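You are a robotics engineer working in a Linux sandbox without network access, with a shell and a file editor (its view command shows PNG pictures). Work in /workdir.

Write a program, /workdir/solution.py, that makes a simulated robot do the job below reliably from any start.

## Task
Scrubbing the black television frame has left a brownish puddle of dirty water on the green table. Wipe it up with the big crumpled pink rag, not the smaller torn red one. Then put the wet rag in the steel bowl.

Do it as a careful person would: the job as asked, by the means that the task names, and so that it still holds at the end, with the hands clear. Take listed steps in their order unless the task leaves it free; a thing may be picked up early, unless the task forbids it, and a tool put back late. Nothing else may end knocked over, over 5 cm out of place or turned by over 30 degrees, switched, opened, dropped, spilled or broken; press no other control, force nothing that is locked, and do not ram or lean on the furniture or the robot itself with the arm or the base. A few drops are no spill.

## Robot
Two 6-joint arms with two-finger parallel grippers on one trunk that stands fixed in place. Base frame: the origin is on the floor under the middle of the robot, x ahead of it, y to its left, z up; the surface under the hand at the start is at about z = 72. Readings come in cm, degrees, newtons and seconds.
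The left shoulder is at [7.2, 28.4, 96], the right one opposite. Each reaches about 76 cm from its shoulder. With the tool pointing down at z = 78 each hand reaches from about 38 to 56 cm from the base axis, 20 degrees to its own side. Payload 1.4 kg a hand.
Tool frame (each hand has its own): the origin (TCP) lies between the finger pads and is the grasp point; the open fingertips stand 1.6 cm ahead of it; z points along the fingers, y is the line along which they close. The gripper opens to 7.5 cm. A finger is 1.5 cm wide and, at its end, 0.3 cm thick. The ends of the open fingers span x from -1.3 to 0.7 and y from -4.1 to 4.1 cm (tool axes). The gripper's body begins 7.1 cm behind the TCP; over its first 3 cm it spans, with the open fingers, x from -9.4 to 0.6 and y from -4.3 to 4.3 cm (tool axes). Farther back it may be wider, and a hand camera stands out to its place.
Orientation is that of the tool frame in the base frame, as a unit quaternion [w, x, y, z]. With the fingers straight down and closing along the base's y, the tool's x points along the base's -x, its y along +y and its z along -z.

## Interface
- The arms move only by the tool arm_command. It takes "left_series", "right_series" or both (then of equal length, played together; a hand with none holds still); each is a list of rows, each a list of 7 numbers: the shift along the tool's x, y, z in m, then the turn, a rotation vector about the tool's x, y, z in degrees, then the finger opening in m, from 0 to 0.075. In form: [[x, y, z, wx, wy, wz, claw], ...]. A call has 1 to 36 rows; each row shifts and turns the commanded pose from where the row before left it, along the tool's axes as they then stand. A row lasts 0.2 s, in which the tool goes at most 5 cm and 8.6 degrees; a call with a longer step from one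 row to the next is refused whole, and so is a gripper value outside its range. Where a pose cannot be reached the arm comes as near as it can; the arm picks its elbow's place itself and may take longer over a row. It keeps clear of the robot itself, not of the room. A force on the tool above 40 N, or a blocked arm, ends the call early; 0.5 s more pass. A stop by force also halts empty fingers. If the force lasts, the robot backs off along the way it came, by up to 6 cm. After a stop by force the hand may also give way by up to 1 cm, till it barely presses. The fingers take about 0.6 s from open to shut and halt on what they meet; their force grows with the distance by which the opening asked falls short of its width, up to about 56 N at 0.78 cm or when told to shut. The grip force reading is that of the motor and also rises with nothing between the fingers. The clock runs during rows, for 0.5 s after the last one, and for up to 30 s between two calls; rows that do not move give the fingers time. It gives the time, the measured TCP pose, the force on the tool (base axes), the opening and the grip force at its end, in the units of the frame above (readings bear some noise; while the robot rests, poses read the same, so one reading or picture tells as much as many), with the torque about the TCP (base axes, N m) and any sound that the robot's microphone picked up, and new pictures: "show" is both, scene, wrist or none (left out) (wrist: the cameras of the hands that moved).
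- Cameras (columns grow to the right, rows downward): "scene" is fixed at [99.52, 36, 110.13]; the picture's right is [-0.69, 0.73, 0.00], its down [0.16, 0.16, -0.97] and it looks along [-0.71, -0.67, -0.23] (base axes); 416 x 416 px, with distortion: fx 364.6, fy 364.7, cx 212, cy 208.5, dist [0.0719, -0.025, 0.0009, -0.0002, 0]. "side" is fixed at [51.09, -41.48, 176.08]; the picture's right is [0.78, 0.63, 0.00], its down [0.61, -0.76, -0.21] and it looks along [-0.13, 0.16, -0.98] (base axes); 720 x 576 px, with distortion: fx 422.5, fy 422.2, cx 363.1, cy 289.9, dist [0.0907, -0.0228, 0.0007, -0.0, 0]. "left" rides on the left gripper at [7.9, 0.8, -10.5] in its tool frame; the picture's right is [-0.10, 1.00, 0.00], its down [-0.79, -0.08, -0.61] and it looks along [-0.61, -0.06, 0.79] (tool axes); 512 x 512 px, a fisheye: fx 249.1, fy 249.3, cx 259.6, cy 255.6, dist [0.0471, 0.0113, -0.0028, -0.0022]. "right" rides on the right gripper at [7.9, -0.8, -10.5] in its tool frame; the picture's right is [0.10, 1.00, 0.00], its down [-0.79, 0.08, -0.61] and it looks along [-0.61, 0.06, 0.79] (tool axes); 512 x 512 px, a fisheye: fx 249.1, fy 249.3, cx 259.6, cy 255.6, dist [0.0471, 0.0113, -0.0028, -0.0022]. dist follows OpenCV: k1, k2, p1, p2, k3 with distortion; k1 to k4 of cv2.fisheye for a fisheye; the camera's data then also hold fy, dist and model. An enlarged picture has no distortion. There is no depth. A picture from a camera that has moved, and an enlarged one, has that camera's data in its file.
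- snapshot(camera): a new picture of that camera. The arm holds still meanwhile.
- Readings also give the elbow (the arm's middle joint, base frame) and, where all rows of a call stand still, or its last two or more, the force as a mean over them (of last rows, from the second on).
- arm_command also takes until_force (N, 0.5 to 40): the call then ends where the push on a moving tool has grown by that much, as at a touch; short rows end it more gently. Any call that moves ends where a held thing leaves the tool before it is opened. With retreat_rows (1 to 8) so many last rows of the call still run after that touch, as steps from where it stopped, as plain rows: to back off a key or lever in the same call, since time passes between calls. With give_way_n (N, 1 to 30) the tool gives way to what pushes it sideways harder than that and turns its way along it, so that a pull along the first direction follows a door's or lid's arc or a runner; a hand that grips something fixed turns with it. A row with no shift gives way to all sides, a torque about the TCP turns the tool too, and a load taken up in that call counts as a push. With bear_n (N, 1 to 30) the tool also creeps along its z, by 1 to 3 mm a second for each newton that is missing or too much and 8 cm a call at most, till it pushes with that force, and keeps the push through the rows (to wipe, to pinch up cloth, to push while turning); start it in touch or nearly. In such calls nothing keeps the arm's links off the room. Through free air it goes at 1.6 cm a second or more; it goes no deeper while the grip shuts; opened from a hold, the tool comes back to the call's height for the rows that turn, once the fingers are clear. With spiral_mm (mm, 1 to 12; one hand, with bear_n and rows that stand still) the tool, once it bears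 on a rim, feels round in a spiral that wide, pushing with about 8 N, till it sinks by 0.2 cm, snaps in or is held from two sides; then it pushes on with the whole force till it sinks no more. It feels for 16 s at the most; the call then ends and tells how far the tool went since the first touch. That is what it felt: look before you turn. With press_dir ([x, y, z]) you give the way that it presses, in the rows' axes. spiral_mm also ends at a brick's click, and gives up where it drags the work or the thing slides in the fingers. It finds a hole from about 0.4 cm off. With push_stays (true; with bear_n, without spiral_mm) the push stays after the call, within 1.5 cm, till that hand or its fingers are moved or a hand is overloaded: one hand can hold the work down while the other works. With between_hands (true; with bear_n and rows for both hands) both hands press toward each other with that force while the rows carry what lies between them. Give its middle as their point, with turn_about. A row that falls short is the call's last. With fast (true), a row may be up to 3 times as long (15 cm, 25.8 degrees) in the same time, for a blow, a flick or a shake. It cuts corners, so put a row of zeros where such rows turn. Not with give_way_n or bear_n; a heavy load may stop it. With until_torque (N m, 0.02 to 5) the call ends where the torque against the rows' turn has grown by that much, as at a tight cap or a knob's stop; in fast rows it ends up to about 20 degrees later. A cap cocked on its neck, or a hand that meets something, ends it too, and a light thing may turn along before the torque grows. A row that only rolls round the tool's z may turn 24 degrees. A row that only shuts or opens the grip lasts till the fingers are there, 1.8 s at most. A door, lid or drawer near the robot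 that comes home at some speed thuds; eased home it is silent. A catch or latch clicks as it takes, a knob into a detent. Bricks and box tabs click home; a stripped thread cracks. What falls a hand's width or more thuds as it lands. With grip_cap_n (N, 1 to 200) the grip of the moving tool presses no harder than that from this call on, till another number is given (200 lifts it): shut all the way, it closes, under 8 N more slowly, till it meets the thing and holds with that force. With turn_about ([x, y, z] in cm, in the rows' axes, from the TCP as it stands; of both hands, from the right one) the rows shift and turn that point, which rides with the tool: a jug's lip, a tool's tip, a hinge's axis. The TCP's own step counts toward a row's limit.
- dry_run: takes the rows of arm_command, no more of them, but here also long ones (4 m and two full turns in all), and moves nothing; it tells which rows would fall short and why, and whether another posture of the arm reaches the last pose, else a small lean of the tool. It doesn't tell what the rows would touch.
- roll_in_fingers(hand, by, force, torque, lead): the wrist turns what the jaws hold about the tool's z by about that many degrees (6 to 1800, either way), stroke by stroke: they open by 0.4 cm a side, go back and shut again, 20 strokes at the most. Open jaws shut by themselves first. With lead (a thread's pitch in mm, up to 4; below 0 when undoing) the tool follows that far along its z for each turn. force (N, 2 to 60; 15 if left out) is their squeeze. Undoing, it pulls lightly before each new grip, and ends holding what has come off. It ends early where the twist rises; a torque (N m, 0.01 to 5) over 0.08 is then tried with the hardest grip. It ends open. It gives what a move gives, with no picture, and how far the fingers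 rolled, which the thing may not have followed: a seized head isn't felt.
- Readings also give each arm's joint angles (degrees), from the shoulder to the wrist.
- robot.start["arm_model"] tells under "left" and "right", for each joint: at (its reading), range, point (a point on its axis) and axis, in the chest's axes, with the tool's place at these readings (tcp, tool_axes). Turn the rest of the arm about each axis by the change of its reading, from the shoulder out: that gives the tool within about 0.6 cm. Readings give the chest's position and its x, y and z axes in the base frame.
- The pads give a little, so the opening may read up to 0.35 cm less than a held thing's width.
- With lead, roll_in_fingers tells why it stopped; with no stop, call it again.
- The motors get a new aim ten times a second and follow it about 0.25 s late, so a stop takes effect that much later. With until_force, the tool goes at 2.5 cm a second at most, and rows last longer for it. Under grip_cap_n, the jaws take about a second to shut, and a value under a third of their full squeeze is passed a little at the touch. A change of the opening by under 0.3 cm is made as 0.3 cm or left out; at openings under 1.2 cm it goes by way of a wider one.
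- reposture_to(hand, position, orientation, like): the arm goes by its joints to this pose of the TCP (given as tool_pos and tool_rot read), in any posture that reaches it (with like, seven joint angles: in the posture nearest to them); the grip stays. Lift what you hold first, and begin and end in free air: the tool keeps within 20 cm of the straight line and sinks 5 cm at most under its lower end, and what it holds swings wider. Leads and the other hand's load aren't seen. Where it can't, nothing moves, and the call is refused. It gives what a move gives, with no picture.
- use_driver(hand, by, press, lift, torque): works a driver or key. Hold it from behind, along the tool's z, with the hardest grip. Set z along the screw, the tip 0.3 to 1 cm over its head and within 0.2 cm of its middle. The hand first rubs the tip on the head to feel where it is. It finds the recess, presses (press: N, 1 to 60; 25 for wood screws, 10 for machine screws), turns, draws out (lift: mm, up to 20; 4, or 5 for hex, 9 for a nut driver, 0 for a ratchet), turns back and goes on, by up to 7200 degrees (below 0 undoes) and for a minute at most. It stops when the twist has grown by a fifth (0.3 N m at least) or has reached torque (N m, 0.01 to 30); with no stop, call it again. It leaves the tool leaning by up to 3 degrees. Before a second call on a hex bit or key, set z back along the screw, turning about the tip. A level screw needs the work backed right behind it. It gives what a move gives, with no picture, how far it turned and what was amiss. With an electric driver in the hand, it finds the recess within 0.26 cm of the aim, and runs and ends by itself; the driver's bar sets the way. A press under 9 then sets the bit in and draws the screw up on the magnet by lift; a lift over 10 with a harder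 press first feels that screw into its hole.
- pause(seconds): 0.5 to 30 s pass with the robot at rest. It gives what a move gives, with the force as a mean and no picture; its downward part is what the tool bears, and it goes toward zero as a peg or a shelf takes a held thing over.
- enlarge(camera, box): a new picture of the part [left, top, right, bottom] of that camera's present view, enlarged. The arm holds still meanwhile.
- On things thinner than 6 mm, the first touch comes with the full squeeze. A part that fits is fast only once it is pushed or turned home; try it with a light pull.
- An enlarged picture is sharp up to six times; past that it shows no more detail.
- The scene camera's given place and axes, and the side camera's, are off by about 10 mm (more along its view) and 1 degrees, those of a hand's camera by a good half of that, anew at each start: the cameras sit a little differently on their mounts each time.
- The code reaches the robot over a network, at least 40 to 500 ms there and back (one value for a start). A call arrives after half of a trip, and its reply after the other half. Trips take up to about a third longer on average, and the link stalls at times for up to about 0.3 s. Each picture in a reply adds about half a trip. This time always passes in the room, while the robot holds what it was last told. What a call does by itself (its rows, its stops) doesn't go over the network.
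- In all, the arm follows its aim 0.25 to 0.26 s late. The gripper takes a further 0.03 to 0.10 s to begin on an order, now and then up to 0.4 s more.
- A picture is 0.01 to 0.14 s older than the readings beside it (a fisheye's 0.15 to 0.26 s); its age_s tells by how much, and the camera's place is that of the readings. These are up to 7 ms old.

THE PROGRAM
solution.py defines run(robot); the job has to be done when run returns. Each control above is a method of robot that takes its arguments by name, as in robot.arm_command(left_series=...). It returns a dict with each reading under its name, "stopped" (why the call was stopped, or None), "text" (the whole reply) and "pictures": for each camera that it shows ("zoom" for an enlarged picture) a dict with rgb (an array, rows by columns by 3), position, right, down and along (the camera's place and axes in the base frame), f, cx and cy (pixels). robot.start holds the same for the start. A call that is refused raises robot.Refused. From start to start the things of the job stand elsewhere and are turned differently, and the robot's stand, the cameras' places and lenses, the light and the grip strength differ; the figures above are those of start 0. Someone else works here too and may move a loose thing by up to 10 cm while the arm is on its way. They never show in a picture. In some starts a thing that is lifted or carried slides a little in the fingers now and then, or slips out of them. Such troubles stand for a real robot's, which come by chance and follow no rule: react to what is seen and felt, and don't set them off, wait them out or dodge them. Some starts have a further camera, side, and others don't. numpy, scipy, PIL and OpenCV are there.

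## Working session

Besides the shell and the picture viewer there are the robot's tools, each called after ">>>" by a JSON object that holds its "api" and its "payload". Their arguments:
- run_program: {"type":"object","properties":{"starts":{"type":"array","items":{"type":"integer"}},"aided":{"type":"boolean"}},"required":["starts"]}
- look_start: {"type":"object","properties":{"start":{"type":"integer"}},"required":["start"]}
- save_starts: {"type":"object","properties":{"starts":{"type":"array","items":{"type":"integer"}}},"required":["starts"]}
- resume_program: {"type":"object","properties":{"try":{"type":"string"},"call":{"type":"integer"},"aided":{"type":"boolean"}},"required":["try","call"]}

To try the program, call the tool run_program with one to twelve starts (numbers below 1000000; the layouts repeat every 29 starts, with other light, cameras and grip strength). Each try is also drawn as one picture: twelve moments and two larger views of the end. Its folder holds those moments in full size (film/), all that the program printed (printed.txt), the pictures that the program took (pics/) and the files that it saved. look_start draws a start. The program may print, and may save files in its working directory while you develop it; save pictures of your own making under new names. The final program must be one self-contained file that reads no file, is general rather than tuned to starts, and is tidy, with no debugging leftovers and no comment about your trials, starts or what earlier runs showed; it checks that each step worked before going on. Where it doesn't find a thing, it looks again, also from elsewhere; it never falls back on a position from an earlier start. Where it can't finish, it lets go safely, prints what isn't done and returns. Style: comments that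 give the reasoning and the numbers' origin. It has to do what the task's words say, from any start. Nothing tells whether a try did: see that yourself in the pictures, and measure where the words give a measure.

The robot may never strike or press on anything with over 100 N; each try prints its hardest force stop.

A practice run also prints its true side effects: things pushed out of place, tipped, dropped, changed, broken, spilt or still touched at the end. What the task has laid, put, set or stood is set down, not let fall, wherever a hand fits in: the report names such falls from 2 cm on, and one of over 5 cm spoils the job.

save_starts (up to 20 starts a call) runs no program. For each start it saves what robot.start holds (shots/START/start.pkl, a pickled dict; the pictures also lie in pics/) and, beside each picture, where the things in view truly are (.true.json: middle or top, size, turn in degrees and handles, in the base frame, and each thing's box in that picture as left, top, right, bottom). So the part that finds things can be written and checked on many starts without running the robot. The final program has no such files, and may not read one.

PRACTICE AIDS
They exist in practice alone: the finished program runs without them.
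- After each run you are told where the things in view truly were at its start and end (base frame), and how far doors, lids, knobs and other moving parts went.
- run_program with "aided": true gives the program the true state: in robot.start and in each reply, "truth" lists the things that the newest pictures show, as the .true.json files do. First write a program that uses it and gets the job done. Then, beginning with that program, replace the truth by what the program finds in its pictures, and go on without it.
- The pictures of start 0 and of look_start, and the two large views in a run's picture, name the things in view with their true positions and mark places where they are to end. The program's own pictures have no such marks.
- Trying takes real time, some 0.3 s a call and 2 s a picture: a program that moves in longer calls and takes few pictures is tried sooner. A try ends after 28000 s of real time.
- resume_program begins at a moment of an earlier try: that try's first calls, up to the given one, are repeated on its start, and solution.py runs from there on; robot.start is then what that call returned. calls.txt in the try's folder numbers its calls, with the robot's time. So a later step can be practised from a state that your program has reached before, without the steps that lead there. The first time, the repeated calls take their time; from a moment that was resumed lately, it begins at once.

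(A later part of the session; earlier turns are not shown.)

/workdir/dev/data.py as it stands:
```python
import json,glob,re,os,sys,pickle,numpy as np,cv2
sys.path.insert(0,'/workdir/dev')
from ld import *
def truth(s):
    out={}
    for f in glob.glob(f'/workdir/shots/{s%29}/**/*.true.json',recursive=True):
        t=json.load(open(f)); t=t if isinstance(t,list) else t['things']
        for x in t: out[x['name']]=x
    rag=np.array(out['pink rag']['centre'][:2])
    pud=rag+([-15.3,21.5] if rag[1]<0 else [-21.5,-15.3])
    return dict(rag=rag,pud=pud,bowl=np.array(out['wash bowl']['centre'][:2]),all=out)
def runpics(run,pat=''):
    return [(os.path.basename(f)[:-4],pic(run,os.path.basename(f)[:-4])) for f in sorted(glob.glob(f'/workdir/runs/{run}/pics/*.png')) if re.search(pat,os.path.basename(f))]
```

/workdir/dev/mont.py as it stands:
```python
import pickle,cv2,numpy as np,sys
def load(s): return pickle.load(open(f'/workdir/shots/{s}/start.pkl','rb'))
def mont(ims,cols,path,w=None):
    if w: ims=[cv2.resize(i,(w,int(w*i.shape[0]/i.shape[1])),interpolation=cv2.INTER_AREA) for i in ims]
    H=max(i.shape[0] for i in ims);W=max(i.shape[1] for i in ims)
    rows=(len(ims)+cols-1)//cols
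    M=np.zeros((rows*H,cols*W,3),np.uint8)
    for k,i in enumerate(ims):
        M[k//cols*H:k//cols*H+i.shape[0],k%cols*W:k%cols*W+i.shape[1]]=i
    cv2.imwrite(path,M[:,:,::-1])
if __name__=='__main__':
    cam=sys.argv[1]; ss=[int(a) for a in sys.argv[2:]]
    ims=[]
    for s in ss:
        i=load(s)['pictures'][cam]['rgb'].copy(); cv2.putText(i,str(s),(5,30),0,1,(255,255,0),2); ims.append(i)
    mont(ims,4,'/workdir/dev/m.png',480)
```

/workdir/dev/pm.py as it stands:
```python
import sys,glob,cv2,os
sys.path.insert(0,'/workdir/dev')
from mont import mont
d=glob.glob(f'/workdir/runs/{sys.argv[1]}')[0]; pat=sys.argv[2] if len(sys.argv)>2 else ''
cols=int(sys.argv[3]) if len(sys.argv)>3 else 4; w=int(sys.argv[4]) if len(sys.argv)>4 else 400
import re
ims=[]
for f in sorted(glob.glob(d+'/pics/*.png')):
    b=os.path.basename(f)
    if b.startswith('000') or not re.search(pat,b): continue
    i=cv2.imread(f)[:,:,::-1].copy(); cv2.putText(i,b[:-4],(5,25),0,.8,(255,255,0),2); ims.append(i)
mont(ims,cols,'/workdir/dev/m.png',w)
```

>>> {"api": "run_program", "payload": {"starts": [55,128,100,107,120,142,131,132,134,137,139,140]}}

```text
start 55: the program ran to its end; ended at 156 s after 78 calls; force stops 0; side effects: none; picture: runs/011_start55/film.png
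truly, at the start (base frame, cm): pink rag middle [61.5, -49.3, 73.0], its own corners [[62.4, -40.6, 72.6], [52.2, -52.9, 72.1], [69.7, -62.2, 72.1], [71.6, -48.7, 72.1]], 77% lying open; wash bowl middle [31.3, -21.2, 76.5], turned -21.0 degrees
truly, at the end (base frame, cm): pink rag middle [31.1, -22.3, 75.0], its own corners [[28.6, -23.4, 74.0], [32.5, -26.8, 74.4], [35.6, -22.8, 72.8], [31.4, -19.7, 72.4]], 21% lying open; wash bowl middle [31.3, -21.2, 76.5], turned -21.0 degrees; purple toothbrush middle [60.5, -28.0, 72.8], turned -26.0 degrees; steel scriber middle [61.0, -40.3, 72.3], turned -24.0 degrees; small red screwdriver middle [74.8, -36.8, 72.6], turned -13.0 degrees; pliers handle middle [67.2, -44.2, 72.6], turned to 0.1 degrees (shut 0.0, open 32.0)
truly, parts that move: pliers handle turns from 0 (shut) to 32 (open) degrees: 0.1 at the start, 0.1 to 0.1 on the way, 0.1 at the end; television channel up key slides from 0 (shut) to 2 (open) mm: -0 at the start, -0 to -0 on the way, -0 at the end; television channel down key slides from 0 (shut) to 2 (open) mm: -0 at the start, -0 to -0 on the way, -0 at the end; television volume up key slides from 0 (shut) to 2 (open) mm: -0 at the start, -0 to -0 on the way, -0 at the end; television volume down key slides from 0 (shut) to 2 (open) mm: -0 at the start, -0 to -0 on the way, -0 at the end; front box flap turns from -90 (shut) to 112 (open) degrees: 112.2 at the start, 112.2 to 112.2 on the way, 112.2 at the end
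wipes 4 left 0.0 misses 0 t 156.3

start 128: the program ran to its end; ended at 144 s after 70 calls; force stops 1, the hardest at 40 N; side effects: none; picture: runs/011_start128/film.png
truly, at the start (base frame, cm): pink rag middle [58.0, -59.9, 73.0], its own corners [[58.8, -51.2, 72.6], [48.7, -63.5, 72.1], [66.2, -72.8, 72.1], [68.1, -59.3, 72.1]], 77% lying open; wash bowl middle [30.0, -12.0, 76.5], turned -78.0 degrees; purple toothbrush middle [56.7, -39.0, 72.8], turned -21.0 degrees; steel scriber middle [57.5, -50.9, 72.3], turned -24.0 degrees
truly, at the end (base frame, cm): pink rag middle [29.8, -13.8, 74.7], its own corners [[25.3, -13.8, 73.2], [34.7, -14.4, 73.7], [35.8, -8.2, 75.8], [31.5, -8.0, 72.6]], 21% lying open; wash bowl middle [30.0, -12.0, 76.5], turned -78.0 degrees; purple toothbrush middle [57.9, -37.8, 72.8], turned -39.0 degrees; steel scriber middle [57.5, -50.9, 72.3], turned -24.0 degrees; small red screwdriver middle [71.3, -47.4, 72.6], turned -13.0 degrees
truly, parts that move: pliers handle turns from 0 (shut) to 32 (open) degrees: 0.1 at the start, 0.1 to 0.1 on the way, 0.1 at the end; front box flap turns from -90 (shut) to 112 (open) degrees: 112.2 at the start, 112.2 to 112.2 on the way, 112.2 at the end; television channel up key slides from 0 (shut) to 2 (open) mm: -0 at the start, -0 to -0 on the way, -0 at the end; television channel down key slides from 0 (shut) to 2 (open) mm: -0 at the start, -0 to -0 on the way, -0 at the end
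wipes 3 left 0.0 misses 0 t 144.3

start 100: the program ran to its end; ended at 156 s after 77 calls; force stops 0; side effects: none; picture: runs/011_start100/film.png
truly, at the start (base frame, cm): pink rag middle [72.1, -45.8, 73.0], its own corners [[73.0, -37.0, 72.6], [62.8, -49.4, 72.1], [80.3, -58.6, 72.1], [82.2, -45.2, 72.1]], 77% lying open; wash bowl middle [34.4, -7.0, 76.5], turned 7.0 degrees
truly, at the end (base frame, cm): pink rag middle [33.9, -6.8, 74.6], its own corners [[36.2, -8.5, 75.0], [29.9, -11.8, 74.8], [33.5, -11.8, 73.1], [32.4, -7.2, 72.4]], 16% lying open; wash bowl middle [34.4, -7.0, 76.5], turned 7.0 degrees
truly, parts that move: pliers handle turns from 0 (shut) to 32 (open) degrees: 0.1 at the start, 0.1 to 0.1 on the way, 0.1 at the end; television channel up key slides from 0 (shut) to 2 (open) mm: -0 at the start, -0 to -0 on the way, -0 at the end; television channel down key slides from 0 (shut) to 2 (open) mm: -0 at the start, -0 to -0 on the way, -0 at the end; television volume up key slides from 0 (shut) to 2 (open) mm: -0 at the start, -0 to -0 on the way, -0 at the end; television volume down key slides from 0 (shut) to 2 (open) mm: -0 at the start, -0 to -0 on the way, -0 at the end; television menu key slides from 0 (shut) to 2 (open) mm: -0 at the start, -0 to -0 on the way, -0 at the end; television power key slides from 0 (shut) to 2 (open) mm: -0 at the start, -0 to -0 on the way, -0 at the end
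wipes 3 left 0.5625 misses 0 t 155.5

start 107: the program ran to its end; ended at 155 s after 68 calls; force stops 0; side effects: none; picture: runs/011_start107/film.png
truly, at the start (base frame, cm): pink rag middle [72.1, -45.8, 73.0], its own corners [[73.0, -37.0, 72.6], [62.8, -49.4, 72.1], [80.3, -58.6, 72.1], [82.2, -45.2, 72.1]], 77% lying open; wash bowl middle [30.6, -13.4, 76.5], turned 108.0 degrees
truly, at the end (base frame, cm): pink rag middle [31.1, -13.1, 74.2], its own corners [[30.8, -13.6, 72.4], [31.4, -19.0, 74.9], [35.4, -14.8, 73.8], [34.5, -11.1, 73.1]], 20% lying open; wash bowl middle [30.6, -13.4, 76.5], turned 108.0 degrees
truly, parts that move: pliers handle turns from 0 (shut) to 32 (open) degrees: 0.1 at the start, 0.1 to 0.1 on the way, 0.1 at the end; television channel up key slides from 0 (shut) to 2 (open) mm: -0 at the start, -0 to -0 on the way, -0 at the end; television channel down key slides from 0 (shut) to 2 (open) mm: -0 at the start, -0 to -0 on the way, -0 at the end; television volume up key slides from 0 (shut) to 2 (open) mm: -0 at the start, -0 to -0 on the way, -0 at the end; television volume down key slides from 0 (shut) to 2 (open) mm: -0 at the start, -0 to -0 on the way, -0 at the end; television menu key slides from 0 (shut) to 2 (open) mm: -0 at the start, -0 to -0 on the way, -0 at the end; front box flap turns from -90 (shut) to 112 (open) degrees: 112.2 at the start, 112.2 to 112.2 on the way, 112.2 at the end; television power key slides from 0 (shut) to 2 (open) mm: -0 at the start, -0 to -0 on the way, -0 at the end
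wipes 3 left 0.25 misses 0 t 154.9

start 120: the program ran to its end; ended at 163 s after 70 calls; force stops 0; side effects: none; picture: runs/011_start120/film.png
truly, at the start (base frame, cm): pink rag middle [68.6, -42.2, 73.0], its own corners [[69.4, -33.5, 72.6], [59.3, -45.9, 72.1], [76.8, -55.1, 72.1], [78.7, -41.7, 72.1]], 77% lying open; wash bowl middle [38.6, -3.7, 76.5], turned -70.0 degrees; white offcut of wire middle [63.5, -54.8, 72.1]; steel scriber middle [68.1, -33.3, 72.3], turned -24.0 degrees
truly, at the end (base frame, cm): pink rag middle [39.0, -3.0, 74.4], its own corners [[35.8, -2.5, 72.4], [41.2, -7.5, 72.9], [38.9, -4.0, 72.4], [41.6, 2.7, 75.6]], 19% lying open; wash bowl middle [38.6, -3.7, 76.5], turned -70.0 degrees; purple toothbrush middle [68.4, -22.1, 72.8], turned -17.0 degrees; steel scriber middle [68.1, -33.3, 72.3], turned -24.0 degrees
truly, parts that move: pliers handle turns from 0 (shut) to 32 (open) degrees: 0.1 at the start, 0.1 to 0.1 on the way, 0.1 at the end; television volume up key slides from 0 (shut) to 2 (open) mm: -0 at the start, -0 to -0 on the way, -0 at the end; television volume down key slides from 0 (shut) to 2 (open) mm: -0 at the start, -0 to -0 on the way, -0 at the end; television menu key slides from 0 (shut) to 2 (open) mm: -0 at the start, -0 to -0 on the way, -0 at the end; television channel up key slides from 0 (shut) to 2 (open) mm: -0 at the start, -0 to -0 on the way, -0 at the end; television channel down key slides from 0 (shut) to 2 (open) mm: -0 at the start, -0 to -0 on the way, -0 at the end; television power key slides from 0 (shut) to 2 (open) mm: -0 at the start, -0 to -0 on the way, -0 at the end; front box flap turns from -90 (shut) to 112 (open) degrees: 112.2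 at the start, 112.2 to 112.2 on the way, 112.2 at the end
wipes 3 left 0.0 misses 0 t 163.1

start 142: the program ran to its end; ended at 157 s after 72 calls; force stops 0; side effects: none; picture: runs/011_start142/film.png
truly, at the start (base frame, cm): pink rag middle [61.5, -49.3, 73.0], its own corners [[62.4, -40.6, 72.6], [52.2, -52.9, 72.1], [69.7, -62.2, 72.1], [71.6, -48.7, 72.1]], 77% lying open; wash bowl middle [31.3, -21.2, 76.5], turned -21.0 degrees; steel scriber middle [61.0, -40.3, 72.3], turned -24.0 degrees; white offcut of wire middle [56.4, -61.9, 72.1]; purple toothbrush middle [60.2, -28.4, 72.8], turned -21.0 degrees; pliers handle middle [67.2, -44.2, 72.6], turned to 0.1 degrees (shut 0.0, open 32.0); red pliers middle [68.8, -42.6, 72.6], turned -32.0 degrees
truly, at the end (base frame, cm): pink rag middle [30.3, -20.3, 74.7], its own corners [[25.9, -20.4, 74.1], [33.6, -24.5, 72.5], [36.2, -21.8, 73.2], [33.2, -19.4, 72.4]], 18% lying open; wash bowl middle [31.3, -21.2, 76.5], turned -21.0 degrees; purple toothbrush middle [60.2, -28.4, 72.8], turned -21.0 degrees; steel scriber middle [61.0, -40.3, 72.3], turned -24.0 degrees; small red screwdriver middle [74.8, -36.8, 72.6], turned -13.0 degrees; pliers handle middle [67.2, -44.2, 72.6], turned to 0.1 degrees (shut 0.0, open 32.0); red pliers middle [68.8, -42.6, 72.6], turned -32.0 degrees
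truly, parts that move: pliers handle turns from 0 (shut) to 32 (open) degrees: 0.1 at the start, 0.1 to 0.1 on the way, 0.1 at the end; television channel down key slides from 0 (shut) to 2 (open) mm: -0 at the start, -0 to -0 on the way, -0 at the end; television volume up key slides from 0 (shut) to 2 (open) mm: -0 at the start, -0 to -0 on the way, -0 at the end; television volume down key slides from 0 (shut) to 2 (open) mm: -0 at the start, -0 to -0 on the way, -0 at the end; television channel up key slides from 0 (shut) to 2 (open) mm: -0 at the start, -0 to -0 on the way, -0 at the end; front box flap turns from -90 (shut) to 112 (open) degrees: 112.2 at the start, 112.2 to 112.2 on the way, 112.2 at the end
wipes 3 left 0.0 misses 0 t 156.6

start 131: the program ran to its end; ended at 134 s after 58 calls; force stops 0; side effects: none; picture: runs/011_start131/film.png
truly, at the start (base frame, cm): pink rag middle [65.1, -45.8, 73.0], its own corners [[65.9, -37.0, 72.6], [55.7, -49.4, 72.1], [73.3, -58.6, 72.1], [75.1, -45.2, 72.1]], 77% lying open; wash bowl middle [31.7, -16.5, 76.5], turned 56.0 degrees; steel scriber middle [64.6, -36.8, 72.3], turned -24.0 degrees; white offcut of wire middle [60.0, -58.4, 72.1]; purple toothbrush middle [63.8, -24.9, 72.8], turned -21.0 degrees; pliers handle middle [70.8, -40.6, 72.6], turned to 0.1 degrees (shut 0.0, open 32.0); red pliers middle [72.4, -39.1, 72.6], turned -32.0 degrees; small red screwdriver middle [78.3, -33.3, 72.6], turned -13.0 degrees
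truly, at the end (base frame, cm): pink rag middle [29.6, -16.5, 74.8], its own corners [[27.7, -14.7, 72.6], [27.2, -18.4, 73.2], [31.2, -15.6, 73.5], [31.7, -12.6, 72.6]], 22% lying open; wash bowl middle [31.7, -16.5, 76.5], turned 56.0 degrees; purple toothbrush middle [64.0, -24.8, 72.8], turned -23.0 degrees; steel scriber middle [64.6, -36.8, 72.3], turned -24.0 degrees
truly, parts that move: pliers handle turns from 0 (shut) to 32 (open) degrees: 0.1 at the start, 0.1 to 0.1 on the way, 0.1 at the end; television channel up key slides from 0 (shut) to 2 (open) mm: -0 at the start, -0 to -0 on the way, -0 at the end; television channel down key slides from 0 (shut) to 2 (open) mm: -0 at the start, -0 to -0 on the way, -0 at the end; television volume up key slides from 0 (shut) to 2 (open) mm: -0 at the start, -0 to -0 on the way, -0 at the end; television volume down key slides from 0 (shut) to 2 (open) mm: -0 at the start, -0 to -0 on the way, -0 at the end; television menu key slides from 0 (shut) to 2 (open) mm: -0 at the start, -0 to -0 on the way, -0 at the end; television power key slides from 0 (shut) to 2 (open) mm: -0 at the start, -0 to -0 on the way, -0 at the end; front box flap turns from -90 (shut) to 112 (open) degrees: 112.2 at the start, 112.2 to 112.2 on the way, 112.2 at the end
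wipes 2 left 0.0 misses 0 t 133.3

start 132: the program ran to its end; ended at 173 s after 82 calls; force stops 0; side effects: none; picture: runs/011_start132/film.png
truly, at the start (base frame, cm): pink rag middle [68.6, -49.3, 73.0], its own corners [[69.4, -40.6, 72.6], [59.3, -52.9, 72.1], [76.8, -62.2, 72.1], [78.7, -48.7, 72.1]], 77% lying open; wash bowl middle [37.7, -6.7, 76.5], turned -96.0 degrees; purple toothbrush middle [67.3, -28.4, 72.8], turned -21.0 degrees; steel scriber middle [68.1, -40.3, 72.3], turned -24.0 degrees; white offcut of wire middle [63.5, -61.9, 72.1]
truly, at the end (base frame, cm): pink rag middle [37.6, -7.1, 74.5], its own corners [[32.6, -7.9, 73.5], [37.8, -9.8, 72.5], [40.9, -8.3, 72.4], [38.2, -3.4, 72.4]], 19% lying open; wash bowl middle [37.7, -6.7, 76.5], turned -96.0 degrees; purple toothbrush middle [67.9, -27.9, 72.8], turned -28.0 degrees
truly, parts that move: pliers handle turns from 0 (shut) to 32 (open) degrees: 0.1 at the start, 0.1 to 0.1 on the way, 0.1 at the end; television power key slides from 0 (shut) to 2 (open) mm: -0 at the start, -0 to -0 on the way, -0 at the end; television channel up key slides from 0 (shut) to 2 (open) mm: -0 at the start, -0 to -0 on the way, -0 at the end; front box flap turns from -90 (shut) to 112 (open) degrees: 112.2 at the start, 112.2 to 112.2 on the way, 112.2 at the end; television channel down key slides from 0 (shut) to 2 (open) mm: -0 at the start, -0 to -0 on the way, -0 at the end; television volume up key slides from 0 (shut) to 2 (open) mm: -0 at the start, -0 to -0 on the way, -0 at the end; television volume down key slides from 0 (shut) to 2 (open) mm: -0 at the start, -0 to -0 on the way, -0 at the end; television menu key slides from 0 (shut) to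 2 (open) mm: -0 at the start, -0 to -0 on the way, -0 at the end
wipes 4 left 0.0 misses 0 t 172.5

start 134: the program ran to its end; ended at 185 s after 80 calls; force stops 0; side effects: none; picture: runs/011_start134/film.png
truly, at the start (base frame, cm): pink rag middle [65.1, -52.8, 73.0], its own corners [[65.9, -44.1, 72.6], [55.7, -56.5, 72.1], [73.3, -65.7, 72.1], [75.2, -52.2, 72.1]], 77% lying open; wash bowl middle [30.7, -13.3, 76.5], turned -4.0 degrees
truly, at the end (base frame, cm): pink rag middle [30.0, -13.6, 74.6], its own corners [[28.8, -14.3, 72.9], [34.8, -18.2, 74.7], [30.9, -8.5, 73.3], [30.1, -11.6, 73.0]], 20% lying open; wash bowl middle [30.7, -13.3, 76.5], turned -4.0 degrees; purple toothbrush middle [63.8, -32.0, 72.8], turned -21.0 degrees; steel scriber middle [64.6, -43.8, 72.3], turned -24.0 degrees
truly, parts that move: pliers handle turns from 0 (shut) to 32 (open) degrees: 0.1 at the start, 0.1 to 0.1 on the way, 0.1 at the end; television power key slides from 0 (shut) to 2 (open) mm: -0 at the start, -0 to -0 on the way, -0 at the end; television channel up key slides from 0 (shut) to 2 (open) mm: -0 at the start, -0 to -0 on the way, -0 at the end; television channel down key slides from 0 (shut) to 2 (open) mm: -0 at the start, -0 to -0 on the way, -0 at the end; television volume up key slides from 0 (shut) to 2 (open) mm: -0 at the start, -0 to -0 on the way, -0 at the end; television volume down key slides from 0 (shut) to 2 (open) mm: -0 at the start, -0 to -0 on the way, -0 at the end; television menu key slides from 0 (shut) to 2 (open) mm: -0 at the start, -0 to -0 on the way, -0 at the end; front box flap turns from -90 (shut) to 112 (open) degrees: 112.2 at the start, 112.2 to 112.2 on the way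, 112.2 at the end
wipes 4 left 0.0 misses 0 t 184.6

start 137: the program ran to its end; ended at 135 s after 72 calls; force stops 1, the hardest at 40 N; side effects: none; picture: runs/011_start137/film.png
truly, at the start (base frame, cm): pink rag middle [72.1, -45.8, 73.0], its own corners [[73.0, -37.0, 72.6], [62.8, -49.4, 72.1], [80.3, -58.6, 72.1], [82.2, -45.2, 72.1]], 77% lying open; wash bowl middle [35.5, -8.5, 76.5], turned 25.0 degrees
truly, at the end (base frame, cm): pink rag middle [36.3, -8.5, 74.6], its own corners [[32.2, -8.9, 72.6], [34.3, -12.3, 78.2], [36.9, -12.1, 72.4], [40.7, -6.3, 74.6]], 19% lying open; wash bowl middle [35.5, -8.5, 76.5], turned 25.0 degrees
truly, parts that move: pliers handle turns from 0 (shut) to 32 (open) degrees: 0.1 at the start, 0.1 to 0.1 on the way, 0.1 at the end; television power key slides from 0 (shut) to 2 (open) mm: -0 at the start, -0 to -0 on the way, -0 at the end; television channel up key slides from 0 (shut) to 2 (open) mm: -0 at the start, -0 to -0 on the way, -0 at the end; television channel down key slides from 0 (shut) to 2 (open) mm: -0 at the start, -0 to -0 on the way, -0 at the end; television volume up key slides from 0 (shut) to 2 (open) mm: -0 at the start, -0 to -0 on the way, -0 at the end; television volume down key slides from 0 (shut) to 2 (open) mm: -0 at the start, -0 to -0 on the way, -0 at the end; television menu key slides from 0 (shut) to 2 (open) mm: -0 at the start, -0 to -0 on the way, -0 at the end; front box flap turns from -90 (shut) to 112 (open) degrees: 112.2 at the start, 112.2 to 112.2 on the way, 112.2 at the end
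wipes 3 left 0.0 misses 0 t 135.1

start 139: the program ran to its end; ended at 189 s after 89 calls; force stops 0; side effects: none; picture: runs/011_start139/film.png
truly, at the start (base frame, cm): pink rag middle [72.1, -45.8, 73.0], its own corners [[73.0, -37.0, 72.6], [62.8, -49.4, 72.1], [80.3, -58.6, 72.1], [82.2, -45.2, 72.1]], 77% lying open; wash bowl middle [39.6, 0.6, 76.5], turned -92.0 degrees; purple toothbrush middle [70.8, -24.9, 72.8], turned -21.0 degrees; steel scriber middle [71.6, -36.8, 72.3], turned -24.0 degrees
truly, at the end (base frame, cm): pink rag middle [39.6, 2.0, 74.4], its own corners [[36.6, -0.2, 72.7], [40.9, -2.9, 73.2], [40.6, -1.9, 72.4], [40.3, 6.0, 73.7]], 20% lying open; wash bowl middle [39.6, 0.6, 76.5], turned -92.0 degrees
truly, parts that move: pliers handle turns from 0 (shut) to 32 (open) degrees: 0.1 at the start, 0.1 to 0.1 on the way, 0.1 at the end; television menu key slides from 0 (shut) to 2 (open) mm: -0 at the start, -0 to -0 on the way, -0 at the end; television power key slides from 0 (shut) to 2 (open) mm: -0 at the start, -0 to -0 on the way, -0 at the end; television channel up key slides from 0 (shut) to 2 (open) mm: -0 at the start, -0 to -0 on the way, -0 at the end; television channel down key slides from 0 (shut) to 2 (open) mm: -0 at the start, -0 to -0 on the way, -0 at the end; television volume up key slides from 0 (shut) to 2 (open) mm: -0 at the start, -0 to -0 on the way, -0 at the end; front box flap turns from -90 (shut) to 112 (open) degrees: 112.2 at the start, 112.2 to 112.2 on the way, 112.2 at the end; television volume down key slides from 0 (shut) to 2 (open) mm: -0 at the start, -0 to -0 on the way, -0 at the end
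wipes 4 left 0.0 misses 0 t 188.5

start 140: the program ran to its end; ended at 145 s after 74 calls; force stops 1, the hardest at 40 N; side effects: none; picture: runs/011_start140/film.png
truly, at the start (base frame, cm): pink rag middle [68.6, -42.2, 73.0], its own corners [[69.4, -33.5, 72.6], [59.3, -45.9, 72.1], [76.8, -55.1, 72.1], [78.7, -41.7, 72.1]], 77% lying open; wash bowl middle [38.7, -5.6, 76.5], turned 40.0 degrees
truly, at the end (base frame, cm): pink rag middle [37.5, -5.9, 74.7], its own corners [[34.4, -2.9, 73.4], [37.1, -9.5, 73.1], [38.2, -9.6, 72.6], [39.5, -0.7, 73.7]], 20% lying open; wash bowl middle [38.7, -5.6, 76.5], turned 40.0 degrees; purple toothbrush middle [67.3, -21.4, 72.8], turned -21.0 degrees; steel scriber middle [68.1, -33.3, 72.3], turned -24.0 degrees
truly, parts that move: pliers handle turns from 0 (shut) to 32 (open) degrees: 0.1 at the start, 0.1 to 0.1 on the way, 0.1 at the end; television channel up key slides from 0 (shut) to 2 (open) mm: -0 at the start, -0 to -0 on the way, -0 at the end; television channel down key slides from 0 (shut) to 2 (open) mm: -0 at the start, -0 to -0 on the way, -0 at the end; television volume up key slides from 0 (shut) to 2 (open) mm: -0 at the start, -0 to -0 on the way, -0 at the end; television volume down key slides from 0 (shut) to 2 (open) mm: -0 at the start, -0 to -0 on the way, -0 at the end; television menu key slides from 0 (shut) to 2 (open) mm: -0 at the start, -0 to -0 on the way, -0 at the end; front box flap turns from -90 (shut) to 112 (open) degrees: 112.2 at the start, 112.2 to 112.2 on the way, 112.2 at the end
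wipes 3 left 0.0 misses 0 t 145.0
```

```bash
cd /workdir; python3 dev/brush.py $(cd runs; ls -d 011_*); for s in $(cd runs; ls -d 011_*); do echo ${s:9} $(grep "^inspect" runs/$s/log.txt | sed 's/.*area//; s/judged/j/' | tr '\n' ' ') $(grep -c SEARCH runs/$s/log.txt) $(grep "^in bowl" runs/$s/log.txt); done;  grep -H -B1 -E "passed its|reach" runs/011_start*/log.txt | grep -v STOP | sed 's/runs.011_start//; s/.log.txt//' | cut -c1-150; python3 dev/wet.py $(cd runs; ls -d 011_*) && python3 -c "
import cv2,numpy as np
i=cv2.imread('/workdir/dev/m.png');h=182*6;a=i[:h];b=np.zeros_like(a);b[:i.shape[0]-h]=i[h:];o=np.hstack([a,b]);cv2.imwrite('/workdir/dev/m.png',cv2.resize(o,None,fx=.85,fy=.85,interpolation=cv2.INTER_AREA))"
```

```text
start100 027:0.0cm/0d(L16) 046:0.4cm/-1d(L16) 065:0.7cm/1d(L16)
start107 027:0.0cm/0d(L15) 043:0.4cm/-0d(L15) 058:0.4cm/0d(L12) 072:0.3cm/1d(L13)
start120 026:0.0cm/0d(L18) 041:0.7cm/-0d(L17) 057:1.6cm/4d(L16) 075:1.7cm/4d(L17)
start128 025:0.0cm/0d(L12) 042:0.3cm/-1d(L18) 057:0.8cm/-2d(L3) 074:1.6cm/-18d(L17)
start131 027:0.0cm/0d(L18) 043:0.3cm/-2d(L18) 058:0.5cm/-2d(L18)
start132 025:0.0cm/0d(L17) 040:0.3cm/-7d(L5) 055:0.4cm/-6d(L7) 071:0.5cm/-11d(L6) 089:0.9cm/-7d(L7)
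start134 026:0.0cm/0d(L17) 041:0.4cm/-0d(L16) 058:0.5cm/-0d(L17) 072:0.4cm/-0d(L17) 089:0.4cm/-0d(L16)
start137 027:0.0cm/0d(L18) 043:0.4cm/-0d(L17) 058:0.7cm/-1d(L17) 074:0.6cm/-1d(L18)
start139 025:0.0cm/0d(L17) 042:0.4cm/-0d(L17) 058:0.6cm/-1d(L18) 076:0.8cm/1d(L17) 093:0.8cm/1d(L18)
start140 026:0.0cm/0d(L18) 076:3.5cm/-1d(L14)
start142 022:0.0cm/0d(L17) 038:0.2cm/-1d(L17) 056:0.2cm/-0d(L17) 075:0.2cm/-0d(L18)
start55 021:0.0cm/0d(L17) 037:0.5cm/-0d(L16) 053:0.4cm/0d(L17) 069:0.4cm/0d(L18) 084:0.7cm/-5d(L17)
100 18.91 j 0.99 7.5 j 0.99 0.56 j 0.95 0 in bowl 34.25 outside 0.0
107 29.83 j 0.98 4.31 j 0.98 0.25 j 0.98 0 in bowl 36.25 outside 0.0
120 9.62 j 0.82 0.59 j 0.83 1.06 j 0.98 0.0 j 0.94 0 in bowl 47.0 outside 0.0
128 20.28 j 0.89 0.83 j 0.84 1.66 j 1.0 0.0 j 1.0 0 in bowl 52.25 outside 0.0
131 6.62 j 0.99 0.0 j 0.99 0 in bowl 51.0 outside 0.0
132 14.59 j 0.99 3.97 j 0.99 0.84 j 1.0 0.0 j 1.0 0 in bowl 44.5 outside 0.0
134 27.02 j 0.86 2.52 j 0.91 0.0 j 0.81 0.73 j 0.98 0.0 j 0.94 0 in bowl 43.75 outside 0.0
137 14.39 j 0.96 1.55 j 0.65 0.0 j 0.72 0.0 j 1.0 0 in bowl 44.0 outside 0.0
139 28.25 j 0.99 14.95 j 0.93 6.75 j 0.98 0.0 j 0.99 0 in bowl 45.25 outside 0.0
140 9.14 j 0.91 0.92 j 0.89 1.89 j 0.94 0.0 j 0.81 0.0 j 0.98 0 in bowl 43.5 outside 0.0
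142 19.02 j 0.88 3.08 j 0.98 0.0 j 0.86 0.0 j 0.98 0 in bowl 49.75 outside 0.0
55 18.16 j 0.77 6.98 j 0.88 2.42 j 0.86 0.0 j 0.92 0 in bowl 42.75 outside 0.0
128-  r t 56.3 cmd [ 41.31 -39.2   72.4 ] tilt 10.0 off [ 2.54 -0.9   1.75] F [1.6, 0.6, 6.8] w 0.39 17.8
128:  r t 59.3 cmd [ 41.31 -39.2   95.  ] tilt 10.0 off [-0.6  -0.02 -4.69] F [-2.3, 0.4, -1.0] w 0.39 17.3 stopped in row 12 (right hand): the force 
--
137-  r t 26.9 cmd [ 66.42 -46.06  84.  ] tilt 38.0 off [-0.5   0.01 -1.83] F [2.7, -1.4, -2.9] w 0.66 9.2
137:  r t 27.8 cmd [ 63.04 -45.16  95.  ] tilt 38.0 off [  2.77  -1.01 -11.73] F [-7.4, 1.5, -0.7] w 0.66 9.0 stopped in row 3 (right hand): the force
--
140-wipe at [ 52.86 -20.6 ] extra 0
140:  r t 95.0 cmd [ 48.03 -21.89  95.  ] tilt 10.0 off [ 7.3  -8.03 -1.  ] F [-3.0, 0.6, -2.6] w 0.59 6.6 stopped in row 7 (right hand): the force on
(2184, 1274, 3)
```

View /workdir/dev/m.png

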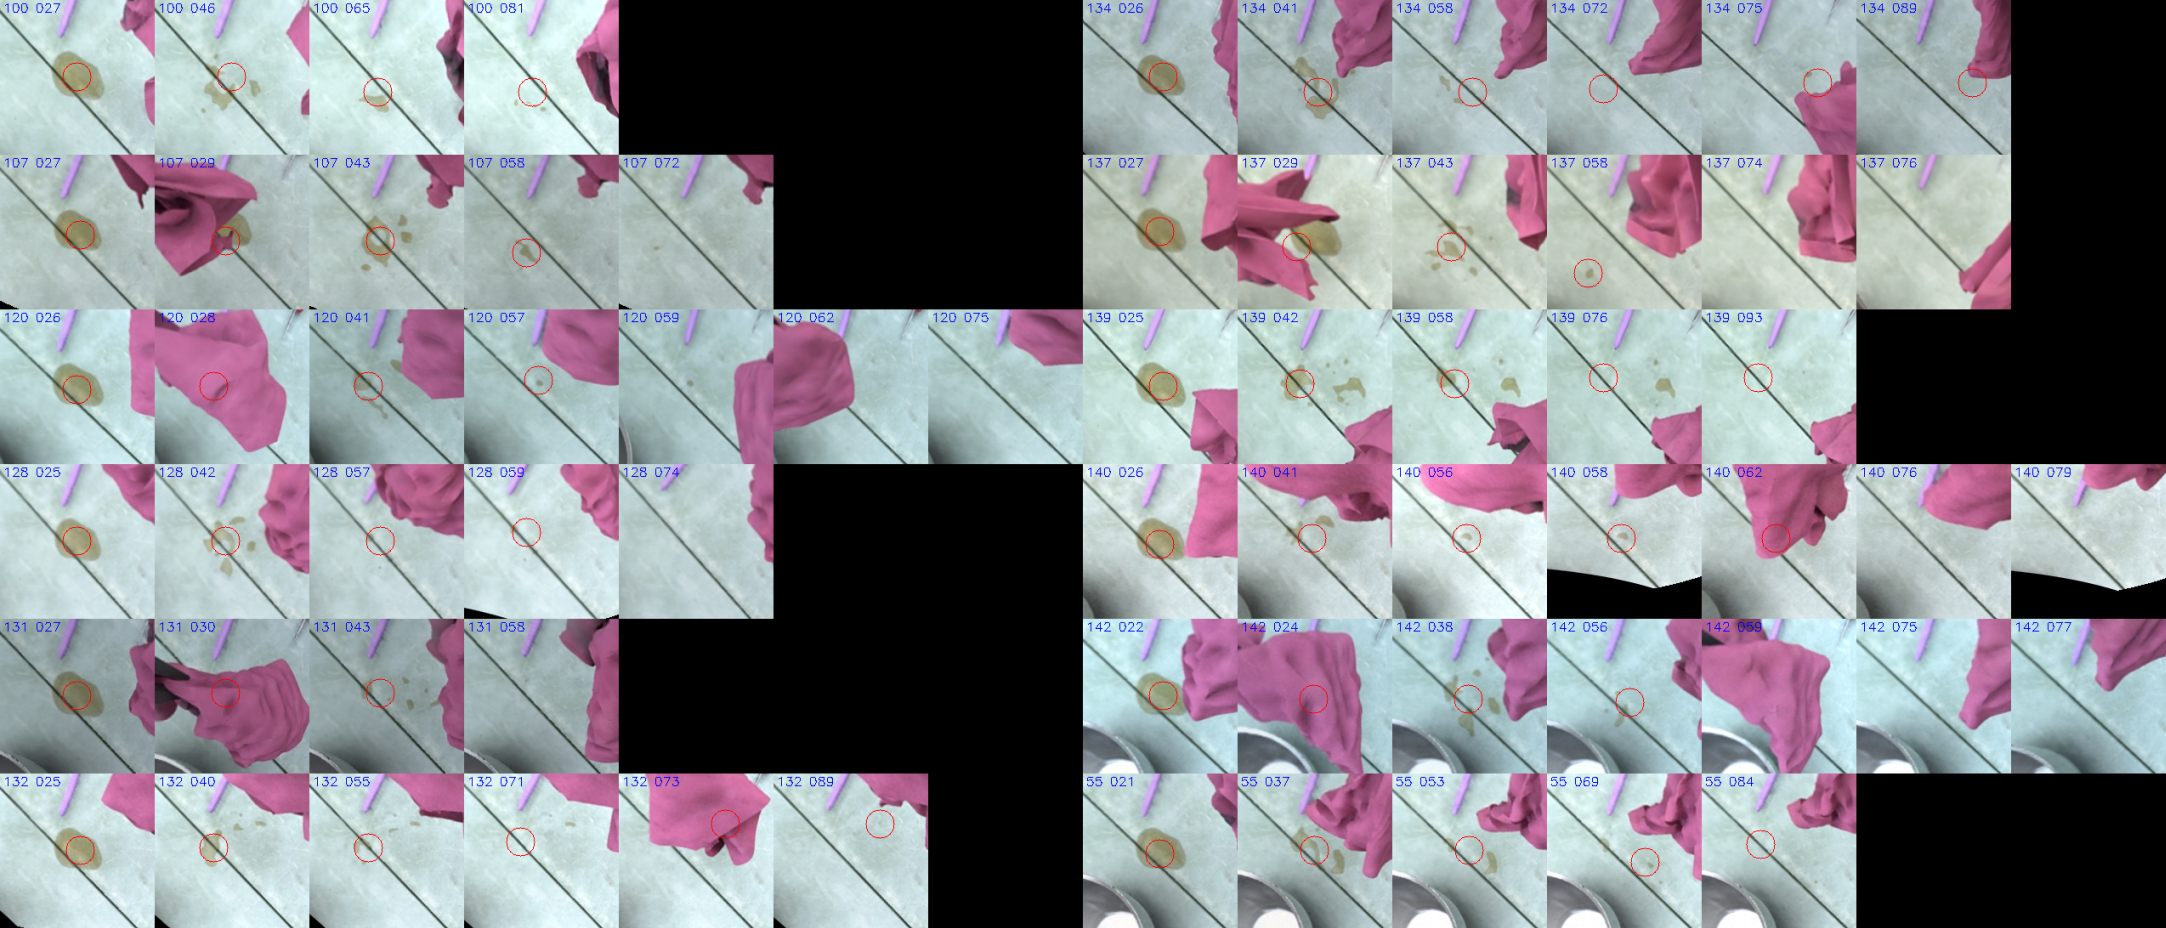

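```bash
cd /workdir && grep -E "^(puddle|water|view|wipe at|landing|inspect|STOP|posture)" runs/011_start128/log.txt | uniq | tr '\n' ';'; echo; sed -n '/inspect.*1.66/,$p' runs/011_start128/log.txt | grep "^  r t" | head -9 | cut -c1-110; for r in 011_start55 011_start132 011_start120; do grep -E "^(puddle|wipe at)" runs/$r/log.txt | uniq | tr '\n' ';'; echo; done; python3 dev/pm.py 011_start128 '^0(5[79]|6|7[0-4])' 5 380
```

```text
puddle [ 43.14 -39.24];posture 10 48.32 0;puddle low [ 42.81 -39.2 ];water 43.31 clutter 58 6.64;posture 34 0 0;posture 36 0 0;view shift [ 42.81 -57.2   95.  ] [ 0.24 -1.9 ];posture 10 47.82 0;wipe at [ 42.81 -39.2 ] extra 0;posture 10 47.36 0;wipe at [ 42.81 -39.2 ] extra 0;landing [ 37.98 -40.49  86.  ];posture 10 47.08 0;wipe at [ 42.81 -39.2 ] extra 0;STOP stopped in row 12 (right hand): the force on the tool passed its limit at 40 N (the readings are from after the stop); the commanded pose is now the measured one;inspect [ 42.81 -57.2   95.  ] area 20.28 judged 0.89;posture 10 46.4 0;wipe at [ 42.81 -38.2 ] extra 0;posture 10 46.51 0;wipe at [ 42.81 -38.2 ] extra 0;landing [ 37.98 -39.49  86.  ];posture 10 47.29 0;wipe at [ 42.81 -38.2 ] extra 0;inspect [ 42.81 -57.2   95.  ] area 0.83 judged 0.84;inspect [ 51.81 -54.79  95.  ] area 1.66 judged 1.0;posture 10 47.8 0;wipe at [ 44.31 -36.7 ] extra 0;posture 10 48.02 0;wipe at [ 44.31 -36.7 ] extra 0;landing [ 39.31 -36.7   86.  ];posture 10 48.35 0;wipe at [ 44.31 -36.7 ] extra 0;inspect [ 42.81 -57.2   95.  ] area 0.0 judged 1.0;posture 8 0 0;
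  r t 98.0 cmd [ 39.31 -36.7   95.  ] tilt 10.0 off [ 0.55 -0.29  0.79] F [-1.0, -0.1, -0.6] w 0.39 17.0
  r t 100.0 cmd [ 39.31 -36.7   86.  ] tilt 10.0 off [ 0.63 -0.27  1.43] F [-0.7, 0.2, 2.1] w 0.39 16.9
  r t 102.5 cmd [ 44.31 -36.7   77.1 ] tilt 10.0 off [ 0.28 -0.38  1.36] F [-3.7, -0.5, 1.1] w 0.39 17.0
  r t 104.0 cmd [ 44.31 -36.7   72.4 ] tilt 10.0 off [ 1.13 -0.51  1.97] F [-1.3, -0.3, 3.9] w 0.39 17.0
  r t 111.9 cmd [ 42.81 -36.7   72.4 ] tilt 10.0 off [ 3.89 -0.17  1.88] F [-2.9, -1.2, 3.4] w 0.39 16.8
  r t 118.0 cmd [ 42.81 -36.7   72.4 ] tilt 10.0 off [2.71 0.12 1.89] F [2.2, 2.8, 2.1] w 0.39 17.1
  r t 121.1 cmd [ 42.81 -36.7   95.  ] tilt 10.0 off [0.05 0.1  0.4 ] F [-2.8, -0.2, -4.1] w 0.39 16.9
  r t 124.0 cmd [ 42.81 -57.2   95.  ] tilt 8.0 off [0.26 0.08 1.22] F [-8.4, 5.0, -3.8] w 0.39 16.7
  r t 125.9 cmd [ 42.81 -57.2  103.  ] tilt 19.0 off [0.23 0.15 0.06] F [-2.8, 1.5, -3.6] w 0.39 17.3
puddle [ 45.99 -27.52];wipe at [ 45.49 -27.52] extra 0;wipe at [ 45.99 -27.52] extra 0;wipe at [ 43.99 -31.02] extra 0;wipe at [ 46.99 -24.52] extra 0;
puddle [ 53.75 -27.9 ];puddle low [ 53.59 -27.82];wipe at [ 53.59 -28.32] extra 0;wipe at [ 54.09 -24.82] extra 0;wipe at [ 55.09 -24.32] extra 0;wipe at [ 58.09 -32.82] extra 0;
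puddle [ 53.7  -19.61];puddle low [ 53.51 -19.86];wipe at [ 53.01 -19.86] extra 0;wipe at [ 53.51 -16.86] extra 0;wipe at [ 54.51 -19.36] extra 0;
```

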